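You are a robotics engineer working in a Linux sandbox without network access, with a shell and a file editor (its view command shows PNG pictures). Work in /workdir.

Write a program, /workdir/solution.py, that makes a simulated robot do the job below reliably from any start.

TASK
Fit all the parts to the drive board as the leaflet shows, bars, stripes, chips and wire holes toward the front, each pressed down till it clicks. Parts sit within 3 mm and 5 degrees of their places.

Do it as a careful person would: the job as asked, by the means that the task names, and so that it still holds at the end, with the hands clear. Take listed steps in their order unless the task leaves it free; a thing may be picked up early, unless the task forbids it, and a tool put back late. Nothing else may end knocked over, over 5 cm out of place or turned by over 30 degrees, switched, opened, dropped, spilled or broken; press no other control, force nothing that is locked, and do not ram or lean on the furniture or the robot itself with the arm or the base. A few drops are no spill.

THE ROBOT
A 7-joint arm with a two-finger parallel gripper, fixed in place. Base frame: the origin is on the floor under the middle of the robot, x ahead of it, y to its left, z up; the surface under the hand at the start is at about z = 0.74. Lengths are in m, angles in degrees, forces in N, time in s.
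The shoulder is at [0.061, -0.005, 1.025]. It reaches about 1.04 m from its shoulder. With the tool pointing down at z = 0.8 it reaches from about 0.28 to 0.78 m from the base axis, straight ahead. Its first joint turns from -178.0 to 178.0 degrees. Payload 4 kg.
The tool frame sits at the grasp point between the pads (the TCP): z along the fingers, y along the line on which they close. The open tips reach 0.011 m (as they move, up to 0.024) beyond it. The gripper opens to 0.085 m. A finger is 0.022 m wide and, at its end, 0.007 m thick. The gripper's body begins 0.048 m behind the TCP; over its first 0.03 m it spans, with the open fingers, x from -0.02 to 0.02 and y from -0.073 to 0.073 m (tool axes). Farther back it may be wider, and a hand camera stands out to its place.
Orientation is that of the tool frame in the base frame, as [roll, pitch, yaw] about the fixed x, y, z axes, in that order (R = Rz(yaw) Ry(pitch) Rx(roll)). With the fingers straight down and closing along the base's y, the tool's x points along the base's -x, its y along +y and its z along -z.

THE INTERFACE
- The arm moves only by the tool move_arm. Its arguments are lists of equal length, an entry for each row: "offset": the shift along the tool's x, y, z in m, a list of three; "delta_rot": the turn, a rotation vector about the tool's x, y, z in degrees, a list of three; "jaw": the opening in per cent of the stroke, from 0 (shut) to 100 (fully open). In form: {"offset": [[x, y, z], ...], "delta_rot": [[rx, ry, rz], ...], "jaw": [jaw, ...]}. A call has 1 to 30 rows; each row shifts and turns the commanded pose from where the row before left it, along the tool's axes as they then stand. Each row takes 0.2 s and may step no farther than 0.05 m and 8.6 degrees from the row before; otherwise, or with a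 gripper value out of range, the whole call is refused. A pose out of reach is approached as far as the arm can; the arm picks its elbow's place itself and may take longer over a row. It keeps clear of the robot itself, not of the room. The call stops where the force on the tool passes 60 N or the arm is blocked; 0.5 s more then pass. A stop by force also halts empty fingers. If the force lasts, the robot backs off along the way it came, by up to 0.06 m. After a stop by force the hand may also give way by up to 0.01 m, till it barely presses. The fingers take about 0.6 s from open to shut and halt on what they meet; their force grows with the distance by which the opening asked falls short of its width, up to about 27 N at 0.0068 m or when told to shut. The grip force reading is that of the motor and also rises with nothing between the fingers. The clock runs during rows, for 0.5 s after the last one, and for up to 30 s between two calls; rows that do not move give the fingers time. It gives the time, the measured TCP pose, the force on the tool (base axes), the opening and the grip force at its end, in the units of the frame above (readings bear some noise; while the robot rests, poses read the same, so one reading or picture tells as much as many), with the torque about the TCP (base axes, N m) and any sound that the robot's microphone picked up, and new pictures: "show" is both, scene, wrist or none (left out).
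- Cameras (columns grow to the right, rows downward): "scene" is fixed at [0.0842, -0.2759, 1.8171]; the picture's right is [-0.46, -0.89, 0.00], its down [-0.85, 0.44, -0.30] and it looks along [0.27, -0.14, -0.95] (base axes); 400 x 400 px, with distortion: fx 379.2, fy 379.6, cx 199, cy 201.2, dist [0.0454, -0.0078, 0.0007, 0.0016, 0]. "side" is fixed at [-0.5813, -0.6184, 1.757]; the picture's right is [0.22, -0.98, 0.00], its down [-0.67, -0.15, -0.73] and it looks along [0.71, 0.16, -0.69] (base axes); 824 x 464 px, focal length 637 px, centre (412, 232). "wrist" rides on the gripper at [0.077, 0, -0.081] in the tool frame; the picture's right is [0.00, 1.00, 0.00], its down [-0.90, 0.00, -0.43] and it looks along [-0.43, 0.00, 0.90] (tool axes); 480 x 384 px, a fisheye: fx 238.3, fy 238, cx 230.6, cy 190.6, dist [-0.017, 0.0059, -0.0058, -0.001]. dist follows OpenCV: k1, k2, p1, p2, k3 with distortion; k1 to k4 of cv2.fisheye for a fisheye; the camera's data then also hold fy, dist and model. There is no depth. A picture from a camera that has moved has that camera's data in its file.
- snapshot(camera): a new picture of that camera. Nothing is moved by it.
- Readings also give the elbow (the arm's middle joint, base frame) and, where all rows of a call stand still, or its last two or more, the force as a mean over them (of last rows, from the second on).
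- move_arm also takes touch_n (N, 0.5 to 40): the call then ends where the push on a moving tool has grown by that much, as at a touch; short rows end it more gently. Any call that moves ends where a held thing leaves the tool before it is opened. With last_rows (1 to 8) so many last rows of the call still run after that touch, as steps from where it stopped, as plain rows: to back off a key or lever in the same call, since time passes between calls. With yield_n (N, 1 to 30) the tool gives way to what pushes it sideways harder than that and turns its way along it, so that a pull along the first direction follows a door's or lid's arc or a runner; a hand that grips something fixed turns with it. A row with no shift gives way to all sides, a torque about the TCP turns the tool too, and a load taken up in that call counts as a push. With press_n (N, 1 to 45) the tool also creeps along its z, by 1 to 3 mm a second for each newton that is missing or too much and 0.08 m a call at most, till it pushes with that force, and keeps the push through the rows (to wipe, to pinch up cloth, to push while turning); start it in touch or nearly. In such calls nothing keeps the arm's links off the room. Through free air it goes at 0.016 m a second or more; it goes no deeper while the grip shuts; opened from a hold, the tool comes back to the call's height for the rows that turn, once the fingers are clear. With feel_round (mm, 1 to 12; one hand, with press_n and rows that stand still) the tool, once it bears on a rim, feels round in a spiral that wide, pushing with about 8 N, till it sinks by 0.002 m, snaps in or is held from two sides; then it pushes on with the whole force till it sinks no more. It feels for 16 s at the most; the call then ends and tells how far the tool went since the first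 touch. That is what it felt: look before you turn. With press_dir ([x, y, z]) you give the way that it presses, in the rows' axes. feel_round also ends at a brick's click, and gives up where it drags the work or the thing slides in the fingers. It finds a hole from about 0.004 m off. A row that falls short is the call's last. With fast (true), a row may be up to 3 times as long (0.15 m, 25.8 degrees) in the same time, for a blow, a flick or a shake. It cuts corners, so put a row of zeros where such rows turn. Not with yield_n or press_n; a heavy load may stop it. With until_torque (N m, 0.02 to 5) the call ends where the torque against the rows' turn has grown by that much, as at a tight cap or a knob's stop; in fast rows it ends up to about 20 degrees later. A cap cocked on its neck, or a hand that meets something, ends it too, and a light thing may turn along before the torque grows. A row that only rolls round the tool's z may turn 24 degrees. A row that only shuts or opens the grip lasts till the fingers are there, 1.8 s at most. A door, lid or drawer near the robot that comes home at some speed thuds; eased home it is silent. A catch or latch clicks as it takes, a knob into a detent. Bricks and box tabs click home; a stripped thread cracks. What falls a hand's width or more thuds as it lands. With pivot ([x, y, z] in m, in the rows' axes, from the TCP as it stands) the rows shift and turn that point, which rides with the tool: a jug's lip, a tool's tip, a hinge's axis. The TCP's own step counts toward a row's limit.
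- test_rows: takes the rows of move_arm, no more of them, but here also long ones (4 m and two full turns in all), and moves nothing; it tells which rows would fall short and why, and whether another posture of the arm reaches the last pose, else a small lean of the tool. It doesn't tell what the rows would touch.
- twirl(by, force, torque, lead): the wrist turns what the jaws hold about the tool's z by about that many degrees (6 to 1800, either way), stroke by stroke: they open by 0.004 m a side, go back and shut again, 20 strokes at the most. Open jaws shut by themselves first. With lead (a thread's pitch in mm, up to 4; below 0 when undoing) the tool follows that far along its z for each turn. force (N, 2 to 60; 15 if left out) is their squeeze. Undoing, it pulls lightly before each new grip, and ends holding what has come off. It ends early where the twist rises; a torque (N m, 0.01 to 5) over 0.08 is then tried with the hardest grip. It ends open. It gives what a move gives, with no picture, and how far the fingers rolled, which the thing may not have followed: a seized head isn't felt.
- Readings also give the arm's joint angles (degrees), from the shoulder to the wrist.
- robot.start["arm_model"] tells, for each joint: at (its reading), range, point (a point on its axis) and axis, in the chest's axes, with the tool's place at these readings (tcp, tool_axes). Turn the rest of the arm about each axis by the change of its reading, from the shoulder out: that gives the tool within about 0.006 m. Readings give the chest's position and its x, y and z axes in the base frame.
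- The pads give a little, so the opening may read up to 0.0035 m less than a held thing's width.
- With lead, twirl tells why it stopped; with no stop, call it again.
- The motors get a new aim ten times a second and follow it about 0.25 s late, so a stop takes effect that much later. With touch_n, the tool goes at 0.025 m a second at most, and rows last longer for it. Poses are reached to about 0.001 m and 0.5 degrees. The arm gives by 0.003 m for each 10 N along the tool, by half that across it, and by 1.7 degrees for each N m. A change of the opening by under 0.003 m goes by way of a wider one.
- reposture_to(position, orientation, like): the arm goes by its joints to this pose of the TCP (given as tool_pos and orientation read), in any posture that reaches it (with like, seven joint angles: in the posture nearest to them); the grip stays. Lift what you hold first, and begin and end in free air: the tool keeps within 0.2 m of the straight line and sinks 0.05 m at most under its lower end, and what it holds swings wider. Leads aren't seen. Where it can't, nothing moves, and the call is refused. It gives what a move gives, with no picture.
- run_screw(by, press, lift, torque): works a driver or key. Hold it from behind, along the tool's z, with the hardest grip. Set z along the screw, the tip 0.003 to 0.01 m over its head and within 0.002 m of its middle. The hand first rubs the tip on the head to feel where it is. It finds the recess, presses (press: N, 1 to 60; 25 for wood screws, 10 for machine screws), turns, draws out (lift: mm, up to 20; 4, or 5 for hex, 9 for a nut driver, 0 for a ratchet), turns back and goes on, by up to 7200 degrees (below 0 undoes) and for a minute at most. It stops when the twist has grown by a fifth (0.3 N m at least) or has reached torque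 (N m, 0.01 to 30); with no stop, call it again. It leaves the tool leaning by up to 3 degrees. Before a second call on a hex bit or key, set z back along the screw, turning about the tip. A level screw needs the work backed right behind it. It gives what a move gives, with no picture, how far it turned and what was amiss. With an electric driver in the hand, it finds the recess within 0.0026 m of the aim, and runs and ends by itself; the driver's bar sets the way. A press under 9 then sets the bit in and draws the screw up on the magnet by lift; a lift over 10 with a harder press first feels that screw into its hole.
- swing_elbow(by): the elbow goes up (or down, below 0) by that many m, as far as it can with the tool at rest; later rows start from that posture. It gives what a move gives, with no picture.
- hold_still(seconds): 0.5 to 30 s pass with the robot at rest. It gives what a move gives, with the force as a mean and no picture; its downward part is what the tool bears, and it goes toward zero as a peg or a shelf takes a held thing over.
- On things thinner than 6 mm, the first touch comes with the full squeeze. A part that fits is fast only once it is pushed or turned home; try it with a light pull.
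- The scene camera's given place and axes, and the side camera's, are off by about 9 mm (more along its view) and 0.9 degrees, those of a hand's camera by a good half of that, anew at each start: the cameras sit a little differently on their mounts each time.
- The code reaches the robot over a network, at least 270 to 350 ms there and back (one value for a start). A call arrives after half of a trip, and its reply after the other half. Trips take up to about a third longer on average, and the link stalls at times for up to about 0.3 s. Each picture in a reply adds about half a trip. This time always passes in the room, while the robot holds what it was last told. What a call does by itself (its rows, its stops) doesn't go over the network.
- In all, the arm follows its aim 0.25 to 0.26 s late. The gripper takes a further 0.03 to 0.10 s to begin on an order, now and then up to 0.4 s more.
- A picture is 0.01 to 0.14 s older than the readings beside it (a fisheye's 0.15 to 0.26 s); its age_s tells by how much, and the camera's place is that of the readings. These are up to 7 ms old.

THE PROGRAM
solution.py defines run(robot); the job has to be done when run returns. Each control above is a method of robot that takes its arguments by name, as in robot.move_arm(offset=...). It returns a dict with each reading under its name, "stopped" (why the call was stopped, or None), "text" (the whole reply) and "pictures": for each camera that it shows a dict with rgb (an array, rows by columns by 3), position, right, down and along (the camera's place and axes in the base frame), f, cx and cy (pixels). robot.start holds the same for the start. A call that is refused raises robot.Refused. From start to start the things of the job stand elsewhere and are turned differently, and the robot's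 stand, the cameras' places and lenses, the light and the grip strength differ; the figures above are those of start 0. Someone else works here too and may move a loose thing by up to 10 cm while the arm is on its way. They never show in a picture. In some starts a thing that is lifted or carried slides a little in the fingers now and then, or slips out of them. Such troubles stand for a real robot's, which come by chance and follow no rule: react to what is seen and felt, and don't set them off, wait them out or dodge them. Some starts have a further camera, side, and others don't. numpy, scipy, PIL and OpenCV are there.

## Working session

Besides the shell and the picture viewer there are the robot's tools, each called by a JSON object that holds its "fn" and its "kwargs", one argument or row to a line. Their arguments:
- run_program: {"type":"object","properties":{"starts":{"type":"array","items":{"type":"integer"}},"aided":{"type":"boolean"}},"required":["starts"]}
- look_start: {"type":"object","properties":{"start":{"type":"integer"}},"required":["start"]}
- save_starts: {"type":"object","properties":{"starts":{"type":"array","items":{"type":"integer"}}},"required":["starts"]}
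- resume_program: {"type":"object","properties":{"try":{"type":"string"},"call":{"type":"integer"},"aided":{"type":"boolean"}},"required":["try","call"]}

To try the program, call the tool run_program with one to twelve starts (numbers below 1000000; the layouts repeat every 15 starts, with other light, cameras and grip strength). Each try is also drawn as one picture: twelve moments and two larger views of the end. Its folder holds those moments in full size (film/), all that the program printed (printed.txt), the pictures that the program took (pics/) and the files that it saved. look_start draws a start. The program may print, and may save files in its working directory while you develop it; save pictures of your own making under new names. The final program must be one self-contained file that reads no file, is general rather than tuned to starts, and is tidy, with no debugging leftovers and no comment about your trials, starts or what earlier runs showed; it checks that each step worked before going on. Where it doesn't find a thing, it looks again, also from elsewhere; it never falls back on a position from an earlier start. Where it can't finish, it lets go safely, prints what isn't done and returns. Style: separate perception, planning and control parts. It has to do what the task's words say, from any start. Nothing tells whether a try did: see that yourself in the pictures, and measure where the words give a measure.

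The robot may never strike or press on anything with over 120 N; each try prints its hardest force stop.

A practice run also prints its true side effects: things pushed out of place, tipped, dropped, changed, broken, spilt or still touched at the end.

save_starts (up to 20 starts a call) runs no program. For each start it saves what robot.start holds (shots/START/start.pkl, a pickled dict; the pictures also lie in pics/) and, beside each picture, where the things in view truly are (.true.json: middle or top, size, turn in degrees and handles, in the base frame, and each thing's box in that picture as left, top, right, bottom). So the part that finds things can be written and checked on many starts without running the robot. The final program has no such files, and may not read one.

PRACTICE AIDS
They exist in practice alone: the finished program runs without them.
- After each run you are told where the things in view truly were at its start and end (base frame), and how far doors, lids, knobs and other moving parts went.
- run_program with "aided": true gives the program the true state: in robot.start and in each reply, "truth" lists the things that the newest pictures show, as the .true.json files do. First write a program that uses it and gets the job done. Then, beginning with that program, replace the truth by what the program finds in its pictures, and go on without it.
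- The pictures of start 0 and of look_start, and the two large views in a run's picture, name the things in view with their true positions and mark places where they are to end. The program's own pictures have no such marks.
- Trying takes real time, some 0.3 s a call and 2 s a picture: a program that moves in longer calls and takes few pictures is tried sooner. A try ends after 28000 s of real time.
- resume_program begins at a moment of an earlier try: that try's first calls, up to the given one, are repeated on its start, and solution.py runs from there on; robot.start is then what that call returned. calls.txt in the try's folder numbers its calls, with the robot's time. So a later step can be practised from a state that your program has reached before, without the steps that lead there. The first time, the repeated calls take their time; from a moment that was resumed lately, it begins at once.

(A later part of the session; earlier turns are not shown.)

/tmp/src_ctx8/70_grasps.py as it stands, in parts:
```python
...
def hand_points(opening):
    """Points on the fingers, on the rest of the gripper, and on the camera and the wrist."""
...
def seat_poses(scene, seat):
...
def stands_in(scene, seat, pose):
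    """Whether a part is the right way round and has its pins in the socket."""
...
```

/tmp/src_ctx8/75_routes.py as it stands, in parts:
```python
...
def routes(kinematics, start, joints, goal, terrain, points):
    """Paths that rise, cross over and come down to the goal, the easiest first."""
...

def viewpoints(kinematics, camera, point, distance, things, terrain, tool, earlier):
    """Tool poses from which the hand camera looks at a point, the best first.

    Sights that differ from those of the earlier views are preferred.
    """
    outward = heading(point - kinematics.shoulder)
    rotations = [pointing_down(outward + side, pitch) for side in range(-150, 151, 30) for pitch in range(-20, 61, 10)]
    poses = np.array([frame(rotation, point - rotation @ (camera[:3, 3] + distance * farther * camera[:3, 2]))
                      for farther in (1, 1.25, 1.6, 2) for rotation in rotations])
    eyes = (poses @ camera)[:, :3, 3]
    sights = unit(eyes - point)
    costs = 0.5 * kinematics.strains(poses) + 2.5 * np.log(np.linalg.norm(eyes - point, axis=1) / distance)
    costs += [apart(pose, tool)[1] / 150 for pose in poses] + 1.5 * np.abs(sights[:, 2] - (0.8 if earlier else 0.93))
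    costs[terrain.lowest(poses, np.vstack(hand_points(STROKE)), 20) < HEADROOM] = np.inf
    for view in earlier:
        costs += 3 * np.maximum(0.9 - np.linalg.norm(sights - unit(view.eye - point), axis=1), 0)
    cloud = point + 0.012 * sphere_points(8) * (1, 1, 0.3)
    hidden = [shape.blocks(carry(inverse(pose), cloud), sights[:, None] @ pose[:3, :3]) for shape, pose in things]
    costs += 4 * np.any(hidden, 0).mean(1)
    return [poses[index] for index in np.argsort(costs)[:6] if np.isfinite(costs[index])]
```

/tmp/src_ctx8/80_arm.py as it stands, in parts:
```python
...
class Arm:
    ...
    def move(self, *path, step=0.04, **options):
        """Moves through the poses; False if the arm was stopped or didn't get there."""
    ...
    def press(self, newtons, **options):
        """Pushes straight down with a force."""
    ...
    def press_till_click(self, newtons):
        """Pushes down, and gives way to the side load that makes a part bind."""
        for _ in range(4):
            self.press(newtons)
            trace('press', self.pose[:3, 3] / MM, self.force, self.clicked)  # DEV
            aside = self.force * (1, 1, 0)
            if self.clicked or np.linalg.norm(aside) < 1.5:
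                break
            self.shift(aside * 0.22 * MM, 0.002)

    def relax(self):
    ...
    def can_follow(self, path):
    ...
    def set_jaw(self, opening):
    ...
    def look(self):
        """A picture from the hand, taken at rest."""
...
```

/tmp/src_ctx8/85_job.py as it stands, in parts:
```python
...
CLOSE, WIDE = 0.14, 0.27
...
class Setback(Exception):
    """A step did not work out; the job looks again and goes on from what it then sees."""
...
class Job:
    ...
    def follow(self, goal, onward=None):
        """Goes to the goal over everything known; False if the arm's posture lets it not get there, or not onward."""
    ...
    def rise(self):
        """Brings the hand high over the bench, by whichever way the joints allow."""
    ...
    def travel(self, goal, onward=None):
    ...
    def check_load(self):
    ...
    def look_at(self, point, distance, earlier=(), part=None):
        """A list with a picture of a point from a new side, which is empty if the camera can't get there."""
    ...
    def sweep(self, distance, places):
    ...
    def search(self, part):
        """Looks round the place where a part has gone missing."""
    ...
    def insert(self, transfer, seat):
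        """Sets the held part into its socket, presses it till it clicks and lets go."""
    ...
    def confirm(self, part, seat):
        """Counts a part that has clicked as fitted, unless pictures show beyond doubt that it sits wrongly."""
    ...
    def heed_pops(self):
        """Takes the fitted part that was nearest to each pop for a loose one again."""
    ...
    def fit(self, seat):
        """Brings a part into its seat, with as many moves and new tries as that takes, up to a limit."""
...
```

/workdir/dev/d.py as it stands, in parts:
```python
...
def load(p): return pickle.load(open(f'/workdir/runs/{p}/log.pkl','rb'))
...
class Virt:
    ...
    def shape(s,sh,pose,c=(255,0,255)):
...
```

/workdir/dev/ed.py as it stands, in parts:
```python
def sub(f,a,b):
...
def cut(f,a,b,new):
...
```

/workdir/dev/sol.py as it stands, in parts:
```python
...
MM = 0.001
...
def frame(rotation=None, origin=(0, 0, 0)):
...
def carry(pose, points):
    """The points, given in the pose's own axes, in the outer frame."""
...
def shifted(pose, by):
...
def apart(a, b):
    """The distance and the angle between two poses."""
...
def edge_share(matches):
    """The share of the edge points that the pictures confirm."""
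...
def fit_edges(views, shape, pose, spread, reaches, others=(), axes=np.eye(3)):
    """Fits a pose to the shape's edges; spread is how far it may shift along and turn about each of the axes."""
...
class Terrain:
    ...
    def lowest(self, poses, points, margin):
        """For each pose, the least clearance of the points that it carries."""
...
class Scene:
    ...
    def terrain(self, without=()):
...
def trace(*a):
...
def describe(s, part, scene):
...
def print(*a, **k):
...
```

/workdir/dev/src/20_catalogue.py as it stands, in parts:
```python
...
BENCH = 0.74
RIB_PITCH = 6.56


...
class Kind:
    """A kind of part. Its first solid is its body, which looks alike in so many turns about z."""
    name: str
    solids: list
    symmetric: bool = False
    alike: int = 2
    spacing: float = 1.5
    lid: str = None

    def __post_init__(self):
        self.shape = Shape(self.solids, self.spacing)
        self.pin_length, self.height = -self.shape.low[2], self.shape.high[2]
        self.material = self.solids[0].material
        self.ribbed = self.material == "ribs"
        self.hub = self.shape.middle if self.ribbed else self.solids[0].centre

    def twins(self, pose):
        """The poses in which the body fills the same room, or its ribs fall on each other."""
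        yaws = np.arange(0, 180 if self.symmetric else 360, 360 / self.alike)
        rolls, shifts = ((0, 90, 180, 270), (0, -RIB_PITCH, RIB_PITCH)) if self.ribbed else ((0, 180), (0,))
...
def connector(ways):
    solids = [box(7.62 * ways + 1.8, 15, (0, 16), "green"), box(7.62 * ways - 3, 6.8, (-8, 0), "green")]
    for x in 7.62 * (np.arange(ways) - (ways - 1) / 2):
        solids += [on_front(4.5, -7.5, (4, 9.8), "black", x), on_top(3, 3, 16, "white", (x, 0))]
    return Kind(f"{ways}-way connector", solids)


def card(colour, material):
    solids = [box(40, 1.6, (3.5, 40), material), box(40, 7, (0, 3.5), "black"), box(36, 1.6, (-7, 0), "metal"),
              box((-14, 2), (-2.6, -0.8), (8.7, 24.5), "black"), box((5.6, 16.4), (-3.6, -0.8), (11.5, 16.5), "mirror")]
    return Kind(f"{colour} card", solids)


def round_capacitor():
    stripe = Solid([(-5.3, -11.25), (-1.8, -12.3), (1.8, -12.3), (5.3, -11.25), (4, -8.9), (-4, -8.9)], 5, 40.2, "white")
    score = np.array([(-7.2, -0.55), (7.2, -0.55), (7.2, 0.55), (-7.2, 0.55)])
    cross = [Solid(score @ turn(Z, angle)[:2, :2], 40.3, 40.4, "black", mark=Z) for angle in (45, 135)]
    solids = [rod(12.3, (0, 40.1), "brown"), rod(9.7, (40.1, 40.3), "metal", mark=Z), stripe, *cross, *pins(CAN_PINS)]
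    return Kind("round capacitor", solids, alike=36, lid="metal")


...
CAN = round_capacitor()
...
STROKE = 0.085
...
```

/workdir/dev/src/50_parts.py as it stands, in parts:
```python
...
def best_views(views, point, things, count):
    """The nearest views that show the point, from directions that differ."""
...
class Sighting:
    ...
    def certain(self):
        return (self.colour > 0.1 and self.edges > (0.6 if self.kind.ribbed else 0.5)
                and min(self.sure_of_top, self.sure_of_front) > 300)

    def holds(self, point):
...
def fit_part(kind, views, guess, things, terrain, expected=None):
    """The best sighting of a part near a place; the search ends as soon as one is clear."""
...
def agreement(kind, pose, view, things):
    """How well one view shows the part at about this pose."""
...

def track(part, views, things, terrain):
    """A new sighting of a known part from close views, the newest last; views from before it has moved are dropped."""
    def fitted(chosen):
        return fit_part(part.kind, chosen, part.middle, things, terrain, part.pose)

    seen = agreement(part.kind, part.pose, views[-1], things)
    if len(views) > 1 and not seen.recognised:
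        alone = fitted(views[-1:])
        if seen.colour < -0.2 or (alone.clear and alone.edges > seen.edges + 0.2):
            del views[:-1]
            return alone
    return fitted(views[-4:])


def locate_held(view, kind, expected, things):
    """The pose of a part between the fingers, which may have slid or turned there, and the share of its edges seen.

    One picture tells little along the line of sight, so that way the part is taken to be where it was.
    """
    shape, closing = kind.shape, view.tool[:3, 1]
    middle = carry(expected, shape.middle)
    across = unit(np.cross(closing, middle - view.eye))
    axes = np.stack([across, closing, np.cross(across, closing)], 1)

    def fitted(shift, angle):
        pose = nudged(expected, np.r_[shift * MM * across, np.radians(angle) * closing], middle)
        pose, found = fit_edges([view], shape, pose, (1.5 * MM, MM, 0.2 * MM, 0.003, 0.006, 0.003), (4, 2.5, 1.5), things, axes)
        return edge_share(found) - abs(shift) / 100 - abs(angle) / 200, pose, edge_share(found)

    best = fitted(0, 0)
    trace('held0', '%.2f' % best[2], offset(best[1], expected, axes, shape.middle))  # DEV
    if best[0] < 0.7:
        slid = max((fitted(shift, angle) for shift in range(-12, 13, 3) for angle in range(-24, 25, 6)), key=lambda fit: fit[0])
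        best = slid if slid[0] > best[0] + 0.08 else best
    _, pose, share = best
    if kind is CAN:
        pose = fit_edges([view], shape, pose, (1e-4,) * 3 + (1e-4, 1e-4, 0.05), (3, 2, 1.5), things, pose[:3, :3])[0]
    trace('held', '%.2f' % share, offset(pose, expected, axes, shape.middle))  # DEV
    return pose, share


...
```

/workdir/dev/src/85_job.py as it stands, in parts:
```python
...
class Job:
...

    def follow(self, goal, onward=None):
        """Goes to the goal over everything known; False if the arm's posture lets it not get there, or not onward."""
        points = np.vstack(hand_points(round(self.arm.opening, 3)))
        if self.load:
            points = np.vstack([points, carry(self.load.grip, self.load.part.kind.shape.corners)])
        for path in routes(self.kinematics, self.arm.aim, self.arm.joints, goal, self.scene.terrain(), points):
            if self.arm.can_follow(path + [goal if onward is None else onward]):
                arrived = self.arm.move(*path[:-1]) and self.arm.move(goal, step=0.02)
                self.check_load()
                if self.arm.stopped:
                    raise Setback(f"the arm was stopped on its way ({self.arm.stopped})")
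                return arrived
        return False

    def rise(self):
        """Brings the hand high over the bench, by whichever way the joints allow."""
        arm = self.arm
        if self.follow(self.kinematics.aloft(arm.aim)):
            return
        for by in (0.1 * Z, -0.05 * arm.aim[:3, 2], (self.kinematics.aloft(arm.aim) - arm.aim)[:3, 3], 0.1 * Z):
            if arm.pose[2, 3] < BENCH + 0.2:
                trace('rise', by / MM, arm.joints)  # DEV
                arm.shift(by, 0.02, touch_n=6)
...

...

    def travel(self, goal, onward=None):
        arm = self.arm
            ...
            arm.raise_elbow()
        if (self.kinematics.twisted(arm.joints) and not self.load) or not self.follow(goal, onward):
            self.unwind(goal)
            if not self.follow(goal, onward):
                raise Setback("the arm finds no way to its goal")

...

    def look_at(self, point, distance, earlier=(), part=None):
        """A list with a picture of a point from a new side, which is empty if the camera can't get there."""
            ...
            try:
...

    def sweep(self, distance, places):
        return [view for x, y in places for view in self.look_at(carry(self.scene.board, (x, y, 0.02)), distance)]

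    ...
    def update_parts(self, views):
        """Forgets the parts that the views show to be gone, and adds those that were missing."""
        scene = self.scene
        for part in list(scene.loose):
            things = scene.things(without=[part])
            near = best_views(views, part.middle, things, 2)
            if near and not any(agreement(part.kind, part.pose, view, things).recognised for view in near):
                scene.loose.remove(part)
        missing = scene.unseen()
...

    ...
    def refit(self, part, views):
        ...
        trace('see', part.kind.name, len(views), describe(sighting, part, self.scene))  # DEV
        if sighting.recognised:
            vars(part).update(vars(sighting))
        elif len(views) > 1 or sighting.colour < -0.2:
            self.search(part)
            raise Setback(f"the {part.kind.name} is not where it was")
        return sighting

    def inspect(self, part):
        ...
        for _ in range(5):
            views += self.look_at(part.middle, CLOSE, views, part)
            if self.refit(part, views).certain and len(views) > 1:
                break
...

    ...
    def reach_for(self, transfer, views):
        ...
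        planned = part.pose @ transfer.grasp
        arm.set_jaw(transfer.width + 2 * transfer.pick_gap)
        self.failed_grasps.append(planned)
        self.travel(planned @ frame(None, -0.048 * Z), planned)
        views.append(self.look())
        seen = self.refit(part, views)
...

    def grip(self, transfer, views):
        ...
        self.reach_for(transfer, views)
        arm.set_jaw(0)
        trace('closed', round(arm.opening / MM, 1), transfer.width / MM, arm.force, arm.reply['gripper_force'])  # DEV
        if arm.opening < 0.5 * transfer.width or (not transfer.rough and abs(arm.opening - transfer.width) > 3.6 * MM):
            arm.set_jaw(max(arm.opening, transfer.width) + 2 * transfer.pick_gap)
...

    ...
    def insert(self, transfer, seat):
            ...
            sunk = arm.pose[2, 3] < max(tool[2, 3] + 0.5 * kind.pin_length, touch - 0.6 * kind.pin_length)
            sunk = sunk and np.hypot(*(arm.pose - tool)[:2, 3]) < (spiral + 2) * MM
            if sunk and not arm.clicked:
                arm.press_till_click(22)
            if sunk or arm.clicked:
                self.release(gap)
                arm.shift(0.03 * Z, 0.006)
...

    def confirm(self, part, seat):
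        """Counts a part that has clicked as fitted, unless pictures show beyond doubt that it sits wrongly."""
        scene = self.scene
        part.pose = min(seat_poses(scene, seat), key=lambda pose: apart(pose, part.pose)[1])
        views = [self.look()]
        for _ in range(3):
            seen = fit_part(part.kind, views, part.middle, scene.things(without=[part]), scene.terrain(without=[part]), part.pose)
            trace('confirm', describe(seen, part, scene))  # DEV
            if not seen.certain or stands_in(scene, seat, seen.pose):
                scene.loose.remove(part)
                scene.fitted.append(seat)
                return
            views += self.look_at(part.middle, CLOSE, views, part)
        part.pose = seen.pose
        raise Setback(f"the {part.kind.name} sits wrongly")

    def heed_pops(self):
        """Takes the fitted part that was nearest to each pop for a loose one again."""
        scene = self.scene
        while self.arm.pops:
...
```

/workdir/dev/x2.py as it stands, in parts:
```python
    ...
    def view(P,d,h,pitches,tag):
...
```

```bash
cd /workdir && cp -r dev/src /tmp/src_ctx9 && cat > /tmp/e1.py <<'EOF'
import sys; sys.path.insert(0,'dev')
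from ed import *
# kinds
sub('20_catalogue.py','''    """A kind of part. Its first solid is its body, which looks alike in so many turns about z."""
''','''    """A kind of part.

    Its first solid is its body, which looks alike in so many turns about z. Its face is the side that shows
    which way it points, and that is beyond doubt from a certain lead in evidence on. A reversible part also
    clicks in the wrong way round.
    """
''')
sub('20_catalogue.py','''    lid: str = None
''','''    lid: str = None
    face: tuple = (0, 0, 1)
    lead: float = 300
    reversible: bool = False
''')
sub('20_catalogue.py','''    return Kind(f"{ways}-way connector", solids)''','''    return Kind(f"{ways}-way connector", solids, face=FRONT, reversible=True)''')
sub('20_catalogue.py','''    return Kind(f"{colour} card", solids)''','''    return Kind(f"{colour} card", solids, face=FRONT, lead=700, reversible=True)''')
sub('20_catalogue.py','''solids, alike=36, lid="metal")''','''solids, alike=36, lid="metal", face=FRONT)''')
sub('20_catalogue.py','''RIB_PITCH = 6.56
''','''FRONT = (0, -1, 0)
RIB_PITCH = 6.56
''')
# sightings
sub('50_parts.py','''                and min(self.sure_of_top, self.sure_of_front) > 300)
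''','''                and min(self.sure_of_top, self.sure_of_front) > self.kind.lead)

    @property
    def telling_side(self):
        """The direction from which a further look would clear up a doubt, or zero."""
        return self.pose[:3, :3] @ self.kind.face * (self.sure_of_front < self.kind.lead)
''')
cut('50_parts.py','def track(','def locate_held(','''def track(part, views, things, terrain):
    """A new sighting of a known part from close views, the newest last, or None if it is gone.

    Views from before the part has moved are dropped.
    """
    def fitted(chosen):
        return fit_part(part.kind, chosen, part.middle, things, terrain, part.pose)

    seen = agreement(part.kind, part.pose, views[-1], things)
    absent = seen.colour < -0.2
    if len(views) > 1 and not seen.recognised:
        alone = fitted(views[-1:])
        if absent or (alone.clear and alone.edges > seen.edges + 0.2):
            del views[:-1]
            return alone if alone.recognised else None
    sighting = fitted(views[-4:])
    return sighting if sighting.recognised or (len(views) == 1 and not absent) else None


''')
cut('50_parts.py','        return edge_share(found) - abs(shift) / 100','    if kind is CAN:\n        pose = fit_edges([view]','''        share = edge_share(found)
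        return share - abs(shift) / 50 - bool(angle) * (0.15 + abs(angle) / 100), pose, share

    for angles in ([0], range(-24, 25, 6)):
        fits = [fitted(shift, angle) for shift in range(-9, 10, 3) for angle in angles]
        _, pose, share = max(fits, key=lambda fit: fit[0])
        if share > 0.45:
            break
''')
# viewpoints
sub('75_routes.py','''things, terrain, tool, earlier):''','''things, terrain, tool, earlier, side):''')
sub('75_routes.py','''    Sights that differ from those of the earlier views are preferred.''','''    Sights from the given side, and those that differ from the earlier views, are preferred.''')
sub('75_routes.py','''outward + side, pitch) for side in range(-150, 151, 30)''','''outward + yaw, pitch) for yaw in range(-150, 151, 30)''')
sub('75_routes.py','''    costs[terrain.lowest(poses''','''    costs -= 3 * np.clip(sights @ side, 0, 0.7)
    costs[terrain.lowest(poses''')
# arm
sub('80_arm.py','''        for _ in range(4):
            self.press(newtons)
            trace('press', self.pose[:3, 3] / MM, self.force, self.clicked)  # DEV
            aside = self.force * (1, 1, 0)
            if self.clicked or np.linalg.norm(aside) < 1.5:
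                break
''','''        for _ in range(4):
            if not self.clicked:
                self.press(newtons)
            trace('press', self.pose[:3, 3] / MM, self.force, self.clicked)  # DEV
            aside = self.force * (1, 1, 0)
            if self.clicked or np.linalg.norm(aside) < 1.5:
                break
''')
# job
cut('85_job.py','    def follow(','    def rise(','''    def follow(self, goal, onward=None, jaw=None):
        """Goes to the goal over everything known, and sets the jaw while high above it.

        False if the arm's posture lets it not get there, or not onward.
        """
        arm = self.arm
        openings = [arm.opening] if jaw is None else np.linspace(arm.opening, jaw, 3)
        points = np.vstack([each for opening in openings for each in hand_points(round(opening, 3))])
        if self.load:
            points = np.vstack([points, carry(self.load.grip, self.load.part.kind.shape.corners)])
        for path in routes(self.kinematics, arm.aim, arm.joints, goal, self.scene.terrain(), points):
            if arm.can_follow(path + [goal if onward is None else onward]):
                arrived = arm.move(*path[:-1])
                if arrived and jaw not in (None, arm.jaw):
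                    arm.set_jaw(jaw)
                arrived = arrived and arm.move(goal, step=0.02)
                self.check_load()
                if arm.stopped:
                    raise Setback(f"the arm was stopped on its way ({arm.stopped})")
                return arrived
        return False

''')
sub('85_job.py','def travel(self, goal, onward=None):','def travel(self, goal, onward=None, jaw=None):')
sub('85_job.py','or not self.follow(goal, onward):','or not self.follow(goal, onward, jaw):')
sub('85_job.py','            if not self.follow(goal, onward):','            if not self.follow(goal, onward, jaw):')
cut('85_job.py','    def look_at(','    def sweep(','''    def look_at(self, point, distance, earlier=(), part=None, side=(0, 0, 0)):
        """A list with a picture of a point from a new side, which is empty if the camera can't get there."""
        things = self.scene.things(without=[part])
        for pose in viewpoints(self.kinematics, self.camera, point, distance, things, self.scene.terrain(),
                               self.arm.aim, earlier, side)[:3]:
            with contextlib.suppress(Setback):
                self.travel(pose, jaw=STROKE)
                return [self.look()]
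            trace('no view')  # DEV
        return []

''')
sub('85_job.py','''        scene = self.scene
        for part in list(scene.loose):
            things = scene.things(without=[part])
            near = best_views(views, part.middle, things, 2)
''','''        scene = self.scene
        for part in list(scene.loose):
            things = scene.things(without=[part])
            near = [view for view in views if np.linalg.norm(view.eye - part.middle) < 0.32]
            near = near and best_views(near, part.middle, things, 2)
''')
sub('85_job.py','''        if sighting.recognised:
            vars(part).update(vars(sighting))
        elif len(views) > 1 or sighting.colour < -0.2:
            self.search(part)
            raise Setback(f"the {part.kind.name} is not where it was")
        return sighting
''','''        if sighting is None:
            self.search(part)
            raise Setback(f"the {part.kind.name} is not where it was")
        if sighting.recognised:
            vars(part).update(vars(sighting))
        return sighting
''')
sub('85_job.py','''            views += self.look_at(part.middle, CLOSE, views, part)
            if self.refit''','''            views += self.look_at(part.middle, CLOSE, views, part, part.telling_side * bool(views))
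            if self.refit''')
sub('85_job.py','''        arm.set_jaw(transfer.width + 2 * transfer.pick_gap)
        self.failed_grasps.append(planned)
        self.travel(planned @ frame(None, -0.048 * Z), planned)
''','''        self.failed_grasps.append(planned)
        self.travel(planned @ frame(None, -0.048 * Z), planned, min(transfer.width + 2 * transfer.pick_gap, STROKE))
''')
sub('85_job.py','''            sunk = sunk and np.hypot(*(arm.pose - tool)[:2, 3]) < (spiral + 2) * MM
            if sunk and not arm.clicked:
                arm.press_till_click(22)
            if sunk or arm.clicked:
''','''            aside = np.hypot(*(arm.pose - tool)[:2, 3])
            if sunk and aside < (spiral + 2) * MM:
                arm.press_till_click(22)
            if arm.clicked or (sunk and aside < 3 * MM):
''')
sub('85_job.py','''        arm.set_jaw(0)
        self.travel(shifted(tool, (seat.kind.pin_length + 0.012) * Z), tool)
''','''        self.travel(shifted(tool, (seat.kind.pin_length + 0.012) * Z), tool, jaw=0)
''')
cut('85_job.py','    def confirm(','    def heed_pops(','''    def confirm(self, part, seat):
        """Counts a part that has clicked as fitted, unless pictures show beyond doubt that it sits wrongly."""
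        scene = self.scene
        part.pose = min(seat_poses(scene, seat), key=lambda pose: apart(pose, part.pose)[1])
        views = [self.look()]
        for looks_left in (3, 2, 1, 0):
            seen = fit_part(part.kind, views, part.middle, scene.things(without=[part]), scene.terrain(without=[part]), part.pose)
            trace('confirm', describe(seen, part, scene))  # DEV
            wrong = seen.certain and not stands_in(scene, seat, seen.pose)
            if not looks_left or not (wrong or (part.kind.reversible and not seen.certain)):
                break
            views += self.look_at(part.middle, CLOSE, views, part, seen.telling_side)
        if wrong:
            part.pose = seen.pose
            raise Setback(f"the {part.kind.name} sits wrongly")
        scene.loose.remove(part)
        scene.fitted.append(seat)

''')
EOF
python3 /tmp/e1.py && sh dev/build.sh && grep -n "def stands_in" -A14 dev/src/70_grasps.py; grep -n "def hand_points" -B1 -A12 dev/src/*.py | cut -c1-200; cat dev/l1.py; cat dev/d.py
```

```text
166:def stands_in(scene, seat, pose):
167-    """Whether a part is the right way round and has its pins in the socket."""
168-    aside, above, angle = seat_error(scene, seat, pose)
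169-    return aside < 3 * MM and -3 * MM < above < 0.8 * seat.kind.pin_length and angle < 20
170-
171-
172-def seat_covered(terrain, seat):
173-    """Whether something lies where the part's body is to go."""
174-    footprint = plane_grid(*(seat.kind.shape.high[:2] - MM), 2 * MM)
175-    return terrain.clearance(carry(terrain.board @ seat.pose, footprint)).min() < -5 * MM
176-
177-
178-def pressing_pose(scene, kinematics, top):
179-    """The easiest pose of the tool with the tips of the shut fingers on a point."""
180-    tools = np.array([frame(pointing_down(around), top + finger_reach(0) * Z) for around in range(0, 360, 15)])
dev/src/70_grasps.py-13-@functools.lru_cache(256)
dev/src/70_grasps.py:14:def hand_points(opening):
dev/src/70_grasps.py-15-    """Points on the fingers, on the rest of the gripper, and on the camera and the wrist."""
dev/src/70_grasps.py-16-    solids = hand_shape(opening).solids
dev/src/70_grasps.py-17-    slim = [solids[index] for index in (0, 1, 2, 7)]
dev/src/70_grasps.py-18-    fingers, gripper = Shape(slim, spacing=4), Shape([solid for solid in solids if solid not in slim], spacing=14)
dev/src/70_grasps.py-19-    return [np.float32(np.vstack(points)) for points in (
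dev/src/70_grasps.py-20-        (fingers.corners, fingers.edges[0]), (gripper.corners, gripper.edges[0]), (WRIST.corners, WRIST.edges[0]))]
dev/src/70_grasps.py-21-
dev/src/70_grasps.py-22-
dev/src/70_grasps.py-23-def contact(points, areas, pads):
dev/src/70_grasps.py-24-    """For pads (side, depth) that close along -y: where each meets the points; the patch's area, middle and radius."""
dev/src/70_grasps.py-25-    outside = np.maximum(np.abs(points[:, 0] - pads[:, :1]) - PAD_HALF, points[:, 2] - pads[:, 1:])
dev/src/70_grasps.py-26-    level = np.where(outside < 1.5 * MM, points[:, 1], -1).max(1)
from d import *
import re
# leads of the true pose over its twins, per view, for picks that were followed by a click
def cases():
  for f in sorted(glob.glob('/workdir/runs/018_*/trace.txt')):
    run=f.split('/')[3]; L=open(f).read().splitlines()
    for i,l in enumerate(L):
        if ' plan ' in l and 'FINAL' in l:
            name=re.split(r' (x|y|z|rough) w',l.split(' plan ')[1])[0]; n=int(l.split()[2][1:]); ok=False
            for m in L[i+1:i+22]:
                if 'heard: snap' in m or 'heard: click' in m: ok=True; break
                if 'Setback' in m or ' plan ' in m: break
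            cnt=int(re.search(r' (\d) at ',L[i-1]).group(1)) if ' see ' in L[i-1] else 2
            if ok: yield run,name,list(range(n-cnt+1,n+2))
def leads(run,name,ns):
    k=KINDS[name]; last=kept(run,ns[-1]); sc=make_scene(last.scene)
    part=min(sc.loose_of(k),key=lambda p:np.linalg.norm(p.middle-last.tool[:3,3]))
    pose=part.pose@HALF_TURN if (run,name)==('018_start16','purple card') else part.pose
    things=sc.things(without=[part]); out=[]
    for n in ns:
        v=kept(run,n); P=[Patch(v,part.middle,k.shape.radius+.015,things,k.shape.materials)]
        T=k.twins(pose)[:1+(0 if k is CAN else 99)] if k is not CAN else k.twins(pose)[::3]
        out.append([judge(k,t,[v],P,things,None).score for t in T])
    out=np.array(out); out=out[:,:1]-out; top=np.array([t[:3,2]@pose[:3,2]<.9 for t in T]); front=~top&np.array([t[:3,0]@pose[:3,0]<.9 for t in T])
    return out,top,front
if __name__=='__main__':
    res={}
    for run,name,ns in cases():
        if len(sys.argv)>1 and not any(a in name for a in sys.argv[1:]): continue
        out,top,front=leads(run,name,ns); s=out[:-1].sum(0)
        res.setdefault(name if 'fuse' not in name else 'fuse',[]).append((s[top].min(),s[front].min() if front.any() else 9999,out[:,top].min(),out[:,front].min() if front.any() else 9999,run[9:],ns[0]))
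    for name,r in res.items():
        print(name,len(r))
        for c,t in enumerate(('top','front','top1','front1')):
            r.sort(key=lambda e:e[c])
            if r[0][c]<9999: print('   ',t,' '.join('%d(%s:%d)'%(e[c],e[4],e[5]) for e in r[:4]),'median %d'%r[len(r)//2][c])
import sys,pickle,time; sys.path.insert(0,'/workdir/dev')
import os; os.system('sh /workdir/dev/build.sh')
from sol import *
from mont import mont
np.set_printoptions(suppress=True,linewidth=170,precision=3)
def rpy(o): return Rotation.from_euler('xyz',o,degrees=True).as_matrix()
H12=frame(Rotation.from_rotvec([0.42,0.44,0.25],degrees=True).as_matrix(),np.array([-0.52,1.89,0.62])*MM)
B12=frame(turn(Z,-90),(0.557,0.0897,0.74))
def load(p): return pickle.load(open(f'/workdir/runs/{p}/log.pkl','rb'))
def mkview(l,H=H12):
    v=View(l['pictures']['wrist'],frame(rpy(l['orientation']),l['tool_pos']),l['grip_width']); v.pose=v.given@H; return v
def save(n,im): cv2.imwrite(f'/workdir/v/{n}.png',np.clip(im,0,255).astype(np.uint8)[...,::-1])
def rect(v,P,xr,yr,z,res):
    xs=np.arange(xr[0],xr[1],res); ys=np.arange(yr[1],yr[0],-res); A,Bb=np.meshgrid(xs,ys)
    p=carry(P,np.stack([A,Bb,A*0+z],-1)*MM); uv=v.project(p); return v.sample(uv),v.contains(uv)
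class Virt:
    def __init__(s,v,P,half=0.032,n=384):
        z=unit(P-v.eye); x=np.cross(z,Z)
        if np.linalg.norm(x)<0.2: x=-v.pose[:3,0]+z*(z@v.pose[:3,0])
        x=unit(x); y=np.cross(z,x); g=np.linspace(-half,half,n); A,Bb=np.meshgrid(g,g)
        s.im=np.ascontiguousarray(np.clip(v.sample(v.project(P+A[...,None]*x+Bb[...,None]*y)),0,255).astype(np.uint8))
        s.v,s.P,s.x,s.y,s.z,s.half,s.n=v,P,x,y,z,half,n
    def px(s,Q):
        d=Q-s.v.eye; Q=s.v.eye+d*(np.linalg.norm(s.P-s.v.eye)/(d@s.z))[:,None]-s.P
        return (np.stack([Q@s.x,Q@s.y],1)/s.half+1)/2*(s.n-1)
    def dots(s,Q,c=(255,0,255),r=1):
        for p in s.px(Q):
            if np.abs(p).max()<1e4: cv2.circle(s.im,(int(p[0]*16),int(p[1]*16)),int(r*16),c,-1,cv2.LINE_AA,4)
        return s
    def shape(s,sh,pose,c=(255,0,255)):
        i=visible_edges(s.v,sh,pose,()); return s.dots(carry(pose,sh.edges[0][i]),c)
    def text(s,t): cv2.putText(s.im,t,(3,14),0,0.45,(255,255,0),1,cv2.LINE_AA); return s
import glob,json
def survey_log(i): return load(os.path.basename(glob.glob(f'/workdir/runs/009_start{i}')[0] if i<8 else f'010_start{i}'))
def truth(i): return json.load(open(f'/workdir/shots/{i}/pics/000_scene.true.json'))['things']
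CAL=pickle.load(open('/workdir/v/cal.pkl','rb'))
def survey(i):
    B,M=CAL[i]; return B,[mkview(l,M) for l in survey_log(i) if l['tag']!='scene']
def mosaic(V,B,xr,yr,z,res):
    xs=np.arange(xr[0],xr[1],res); ys=np.arange(yr[1],yr[0],-res); A,Bb=np.meshgrid(xs,ys)
    p=carry(B,np.stack([A,Bb,A*0+z],-1)*MM); best=np.zeros(A.shape); im=np.zeros(A.shape+(3,),np.float32)
    for v in V:
        uv=v.project(p); small=p[::6,::6]; ok=v.shows(small.reshape(-1,3)).reshape(small.shape[:2])
        ok=cv2.resize(cv2.erode(ok.astype(np.uint8),np.ones((3,3))),A.shape[::-1],interpolation=0)
        d=v.eye-p; r=np.linalg.norm(d,axis=-1); q=ok*(d[...,2]/r)**4/r
        m=q>best; im[m]=v.sample(uv)[m]; best[m]=q[m]
    return im
FURN=pickle.load(open('/workdir/v/furn.pkl','rb'))
KINDS={s.kind.name:s.kind for s in LEAFLET_ORDER}
TN={'three-way connector':'3-way connector','two-way connector':'2-way connector','four-way connector':'4-way connector','cube relay':'relay'}
def world(i):
    B,V=survey(i); T,Lf=FURN[i]; things=[(BOARD,B),*[(TRAYS[k],T[k]) for k in T],(LEAFLET,Lf)]
    for v in V: balance(v,B,things)
    return B,V,things
def tr(i): return [(KINDS[TN.get(t['name'],t['name'])],t) for t in truth(i)]
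def errs(kind,p,t):
    tilt=angle_between(p[:3,2],Z); yaw=heading(p[:3,0]); per=180 if kind.symmetric else 360
    return np.linalg.norm(carry(p,kind.shape.middle)-t['centre'])*1000,tilt-t.get('tilt',0),(yaw-t['yaw']+per/2)%per-per/2
def scene_of(i):
    F=pickle.load(open('/workdir/v/found.pkl','rb')); B,V=survey(i); sc=Scene(B); sc.map_furniture(V)
    sc.loose=[Sighting(KINDS[f[0]],f[1],0,f[2],f[3]) for f in F[i][0]]
    return sc,Kinematics(pickle.load(open(f'/workdir/shots/{i}/start.pkl','rb'))),V
def kept(run,n):
    d=pickle.load(open('/workdir/runs/%s/views/%03d.pkl'%(run,n),'rb')); v=View.__new__(View); v.__dict__.update(d); v.rgb=v.rgb.astype(np.float32); return v
sys.tracebacklimit=-6 if False else 8
import builtins, sol
print=builtins.print
sol.print=builtins.print
sol.trace=lambda *a: builtins.print(*[round(x,2) if isinstance(x,float) else x for x in a])
```

{"fn": "save_starts", "kwargs": {
  "starts": [18,20,22,16,17,19,21,25,27,29]
}}

```text
shots/18: start.pkl, pics/000_scene.true.json, pics/000_wrist.true.json, pics/000_side.true.json
shots/20: start.pkl, pics/000_scene.true.json, pics/000_wrist.true.json, pics/000_side.true.json
shots/22: start.pkl, pics/000_scene.true.json, pics/000_wrist.true.json, pics/000_side.true.json
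shots/16: start.pkl, pics/000_scene.true.json, pics/000_wrist.true.json, pics/000_side.true.json
shots/17: start.pkl, pics/000_scene.true.json, pics/000_wrist.true.json, pics/000_side.true.json
shots/19: start.pkl, pics/000_scene.true.json, pics/000_wrist.true.json, pics/000_side.true.json
shots/21: start.pkl, pics/000_scene.true.json, pics/000_wrist.true.json, pics/000_side.true.json
shots/25: start.pkl, pics/000_scene.true.json, pics/000_wrist.true.json, pics/000_side.true.json
shots/27: start.pkl, pics/000_scene.true.json, pics/000_wrist.true.json, pics/000_side.true.json
shots/29: start.pkl, pics/000_scene.true.json, pics/000_wrist.true.json, pics/000_side.true.json
```

{"fn": "save_starts", "kwargs": {
  "starts": [100,101,102,103,104,105,106,107,108,109,110,111,112,113,114,115,116,117,118,119]
}}

```text
shots/100: start.pkl, pics/000_scene.true.json, pics/000_wrist.true.json, pics/000_side.true.json
shots/101: start.pkl, pics/000_scene.true.json, pics/000_wrist.true.json, pics/000_side.true.json
shots/102: start.pkl, pics/000_scene.true.json, pics/000_wrist.true.json, pics/000_side.true.json
shots/103: start.pkl, pics/000_scene.true.json, pics/000_wrist.true.json, pics/000_side.true.json
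shots/104: start.pkl, pics/000_scene.true.json, pics/000_wrist.true.json, pics/000_side.true.json
shots/105: start.pkl, pics/000_scene.true.json, pics/000_wrist.true.json, pics/000_side.true.json
shots/106: start.pkl, pics/000_scene.true.json, pics/000_wrist.true.json, pics/000_side.true.json
shots/107: start.pkl, pics/000_scene.true.json, pics/000_wrist.true.json, pics/000_side.true.json
shots/108: start.pkl, pics/000_scene.true.json, pics/000_wrist.true.json, pics/000_side.true.json
shots/109: start.pkl, pics/000_scene.true.json, pics/000_wrist.true.json, pics/000_side.true.json
shots/110: start.pkl, pics/000_scene.true.json, pics/000_wrist.true.json, pics/000_side.true.json
shots/111: start.pkl, pics/000_scene.true.json, pics/000_wrist.true.json, pics/000_side.true.json
shots/112: start.pkl, pics/000_scene.true.json, pics/000_wrist.true.json, pics/000_side.true.json
shots/113: start.pkl, pics/000_scene.true.json, pics/000_wrist.true.json, pics/000_side.true.json
shots/114: start.pkl, pics/000_scene.true.json, pics/000_wrist.true.json, pics/000_side.true.json
shots/115: start.pkl, pics/000_scene.true.json, pics/000_wrist.true.json, pics/000_side.true.json
shots/116: start.pkl, pics/000_scene.true.json, pics/000_wrist.true.json, pics/000_side.true.json
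shots/117: start.pkl, pics/000_scene.true.json, pics/000_wrist.true.json, pics/000_side.true.json
shots/118: start.pkl, pics/000_scene.true.json, pics/000_wrist.true.json, pics/000_side.true.json
shots/119: start.pkl, pics/000_scene.true.json, pics/000_wrist.true.json, pics/000_side.true.json
```

{"fn": "save_starts", "kwargs": {
  "starts": [120,121,122,123,124,125,126,127,128,129,130,131,132,133,134,135,136,137,138,139]
}}

```text
shots/120: start.pkl, pics/000_scene.true.json, pics/000_wrist.true.json, pics/000_side.true.json
shots/121: start.pkl, pics/000_scene.true.json, pics/000_wrist.true.json, pics/000_side.true.json
shots/122: start.pkl, pics/000_scene.true.json, pics/000_wrist.true.json, pics/000_side.true.json
shots/123: start.pkl, pics/000_scene.true.json, pics/000_wrist.true.json, pics/000_side.true.json
shots/124: start.pkl, pics/000_scene.true.json, pics/000_wrist.true.json, pics/000_side.true.json
shots/125: start.pkl, pics/000_scene.true.json, pics/000_wrist.true.json, pics/000_side.true.json
shots/126: start.pkl, pics/000_scene.true.json, pics/000_wrist.true.json, pics/000_side.true.json
shots/127: start.pkl, pics/000_scene.true.json, pics/000_wrist.true.json, pics/000_side.true.json
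shots/128: start.pkl, pics/000_scene.true.json, pics/000_wrist.true.json, pics/000_side.true.json
shots/129: start.pkl, pics/000_scene.true.json, pics/000_wrist.true.json, pics/000_side.true.json
shots/130: start.pkl, pics/000_scene.true.json, pics/000_wrist.true.json, pics/000_side.true.json
shots/131: start.pkl, pics/000_scene.true.json, pics/000_wrist.true.json, pics/000_side.true.json
shots/132: start.pkl, pics/000_scene.true.json, pics/000_wrist.true.json, pics/000_side.true.json
shots/133: start.pkl, pics/000_scene.true.json, pics/000_wrist.true.json, pics/000_side.true.json
shots/134: start.pkl, pics/000_scene.true.json, pics/000_wrist.true.json, pics/000_side.true.json
shots/135: start.pkl, pics/000_scene.true.json, pics/000_wrist.true.json, pics/000_side.true.json
shots/136: start.pkl, pics/000_scene.true.json, pics/000_wrist.true.json, pics/000_side.true.json
shots/137: start.pkl, pics/000_scene.true.json, pics/000_wrist.true.json, pics/000_side.true.json
shots/138: start.pkl, pics/000_scene.true.json, pics/000_wrist.true.json, pics/000_side.true.json
shots/139: start.pkl, pics/000_scene.true.json, pics/000_wrist.true.json, pics/000_side.true.json
```

```bash
cd /workdir && cat dev/src/30_views.py; python3 -c "
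import pickle,numpy as np
c=pickle.load(open('v/cal.pkl','rb'))
for i in range(15):
    B=c[i][0]; print(i,B[:2,3].round(3),round(np.degrees(np.arctan2(B[1,0],B[0,0]))), np.hypot(*B[:2,3]).round(2))
"
```

```text
# =============================================================================
# Perception: pictures and edges
# =============================================================================


class View:
    """A picture with its camera; pose holds the axes right, down and along."""

    def __init__(self, picture, tool=None, opening=None):
        self.rgb = np.asarray(picture["rgb"], np.float32)
        axes = np.stack([picture["right"], picture["down"], picture["along"]], 1)
        self.given = frame(Rotation.from_matrix(axes).as_matrix(), picture["position"])
        self.pose = self.given
        self.focal = np.array([picture["f"], picture.get("fy", picture["f"])])
        self.centre = np.array([picture["cx"], picture["cy"]])
        self.dist = np.asarray(picture.get("dist", np.zeros(5)), float)
        self.fisheye = picture.get("model") == "fisheye"
        self.tool, self.opening = tool, opening
        self.gain = np.ones(3)

    @property
    def eye(self):
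        return self.pose[:3, 3]

    @property
    def hand(self):
        return [] if self.tool is None else [(hand_shape(round(self.opening, 3)), self.tool)]

    def project(self, points):
        """Pixels (column, row) of points; far outside the picture for those not in front."""
        x, y, z = np.moveaxis((points - self.eye) @ self.pose[:3, :3], -1, 0)
        k = self.dist
        if self.fisheye:
            radius = np.hypot(x, y) + 1e-12
            angle = np.arctan2(radius, z)
            a2 = np.minimum(angle, 1.3) ** 2
            scale = angle * (1 + a2 * (k[0] + a2 * (k[1] + a2 * (k[2] + a2 * k[3])))) / radius
            x, y = x * scale, y * scale
        else:
            x, y = np.clip(x / np.maximum(z, 1e-6), -2, 2), np.clip(y / np.maximum(z, 1e-6), -2, 2)
            r2 = x * x + y * y
            scale = 1 + r2 * (k[0] + r2 * (k[1] + r2 * k[4]))
            x, y = (x * scale + 2 * k[2] * x * y + k[3] * (r2 + 2 * x * x),
                    y * scale + 2 * k[3] * x * y + k[2] * (r2 + 2 * y * y))
        return np.stack([x, y], -1) * self.focal + self.centre

    def rays(self, pixels):
        matrix = np.array([[self.focal[0], 0, self.centre[0]], [0, self.focal[1], self.centre[1]], [0, 0, 1]])
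        undistort = cv2.fisheye.undistortPoints if self.fisheye else cv2.undistortPoints
        flat = undistort(np.reshape(pixels, (-1, 1, 2)).astype(float), matrix, self.dist)[:, 0]
        return (unit(np.c_[flat, np.ones(len(flat))]) @ self.pose[:3, :3].T).reshape(*np.shape(pixels)[:-1], 3)

    def contains(self, pixels, margin=2):
        rows, columns = self.rgb.shape[:2]
        inside = (pixels >= margin).all(-1) & (pixels <= np.array([columns, rows]) - 1 - margin).all(-1)
        if self.fisheye:
            inside &= np.linalg.norm((pixels - self.centre) / self.focal, axis=-1) < 1.0
        return inside

    def shows(self, points, others=()):
        """Whether points lie in the picture and neither behind the hand nor behind other things."""
        visible = self.contains(self.project(points))
        for shape, pose in [*self.hand, *others]:
            local = carry(inverse(pose), points[visible])
            sight = carry(inverse(pose), self.eye) - local
            length = np.linalg.norm(sight, axis=-1)
            visible[visible] = ~shape.blocks(local + 0.5 * MM * unit(sight), unit(sight), -0.3 * MM, length)
        return visible

    def sample(self, pixels, image=None, interpolation=cv2.INTER_CUBIC):
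        """The picture (or another image) at pixels given as rows x columns x 2."""
        pixels = pixels.astype(np.float32)
        return cv2.remap(self.rgb if image is None else image, pixels[..., 0], pixels[..., 1],
                         interpolation, borderMode=cv2.BORDER_REPLICATE)


@dataclass
class EdgeMatches:
    """For points on a shape's edges: how far along `across` the picture has the edge."""
    points: np.ndarray
    across: np.ndarray
    offset: np.ndarray
    pixel: np.ndarray
    strength: np.ndarray

    def rows(self, about):
        """How each offset changes with a twist of the shape about a point."""
        return np.c_[self.across, np.cross(self.points - about, self.across)]

    def weights(self, scale, offset=None):
        """Robust weights (1 / m^2), with the scale of outliers in pixels."""
        miss = (self.offset if offset is None else offset) / self.pixel
        return self.strength / (1 + (miss / scale) ** 2) ** 2 / (0.5 * self.pixel) ** 2


def facing_edges(shape, eye):
    """The indices of the edge points that are seen from a place in the shape's own frame."""
    points, _, first, second, smooth, number, _ = shape.edges
    toward = unit(eye - points)
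    a, b = np.sum(first * toward, 1), np.sum(second * toward, 1)
    mark = shape.marks[number]
    outline, crease = a * b < 0, (np.minimum(a, b) > 0.2) & ~smooth
    index = np.flatnonzero(np.where(mark.any(1), np.sum(mark * toward, 1) > 0.3, outline | crease))
    return index[~shape.blocks(points[index], toward[index])]


def visible_edges(view, shape, pose, others):
    """Like facing_edges, without the points that the hand or other (shape, pose) pairs hide."""
    index = facing_edges(shape, carry(inverse(pose), view.eye))
    return index[view.shows(carry(pose, shape.edges[0][index]), others)]


def match_edges(view, shape, pose, reach, others=()):
    """Looks across each visible edge, up to reach pixels, for the step in colour."""
    index = visible_edges(view, shape, pose, others)
    points = carry(pose, shape.edges[0][index])
    along = shape.edges[1][index] @ pose[:3, :3].T
    sight = points - view.eye
    across = np.cross(along, unit(sight))
    slant = np.linalg.norm(across, axis=1)
    across = unit(across)
    outward = (shape.edges[2][index] + shape.edges[3][index]) @ pose[:3, :3].T
    across *= np.where(np.sum(across * outward, 1) < 0, -1, 1)[:, None]
    pixel = np.linalg.norm(sight, axis=1) / view.focal[0]
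    if not len(index):
        return EdgeMatches(points, across, pixel, pixel, pixel)
    step = 0.25
    steps = np.arange(-reach - 1.5, reach + 1.51, step)
    origin = view.project(points)
    out = view.project(points + across * pixel[:, None]) - origin
    side = unit(view.project(points + along * pixel[:, None]) - origin)
    line = origin[:, None] + steps[:, None] * out[:, None]
    profile = sum(view.sample(line + k * side[:, None]) for k in (-0.8, 0, 0.8)) / 3
    change = ndimage.gaussian_filter1d(profile, 0.45 / step, axis=1, order=1, mode="nearest") / step
    grey = change.mean(-1)
    size = np.sqrt(grey ** 2 + 4 * np.mean((change - grey[..., None]) ** 2, -1))
    contrast = size / (0.035 * profile.mean(-1) + 2.5)
    peak = np.zeros(size.shape, bool)
    peak[:, 1:-1] = (size[:, 1:-1] >= size[:, :-2]) & (size[:, 1:-1] > size[:, 2:])
    peak &= (np.abs(steps) <= reach) & (grey * shape.contrasts[shape.edges[5][index], None] >= 0)
    merit = peak * np.minimum(contrast, 3) * np.exp(-(steps / reach) ** 2)
    best = np.clip(merit.argmax(1), 1, len(steps) - 2)
    row = np.arange(len(best))
    before, top, after = (size[row, best + k] for k in (-1, 0, 1))
    place = steps[best] + step * np.clip(0.5 * (before - after) / np.minimum(before - 2 * top + after, -1e-6), -1, 1)
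    strength = np.clip(contrast[row, best] - 0.4, 0, 1) * (merit[row, best] > 0) * np.clip(slant * 1.3, 0, 1)
    return EdgeMatches(carry(pose, shape.edges[6][index]), across, place * pixel, pixel, strength)

0 [ 0.422 -0.437] -135 0.61
1 [ 0.458 -0.403] -135 0.61
2 [ 0.457 -0.401] -135 0.61
3 [ 0.53 -0.33] -135 0.62
4 [ 0.422 -0.437] -135 0.61
5 [ 0.459 -0.401] -135 0.61
6 [ 0.53  -0.331] -135 0.63
7 [0.559 0.139] -90 0.58
8 [ 0.458 -0.403] -135 0.61
9 [0.608 0.041] -90 0.61
10 [ 0.459 -0.402] -135 0.61
11 [ 0.423 -0.436] -135 0.61
12 [0.557 0.09 ] -90 0.56
13 [ 0.559 -0.061] -90 0.56
14 [0.607 0.141] -90 0.62
```

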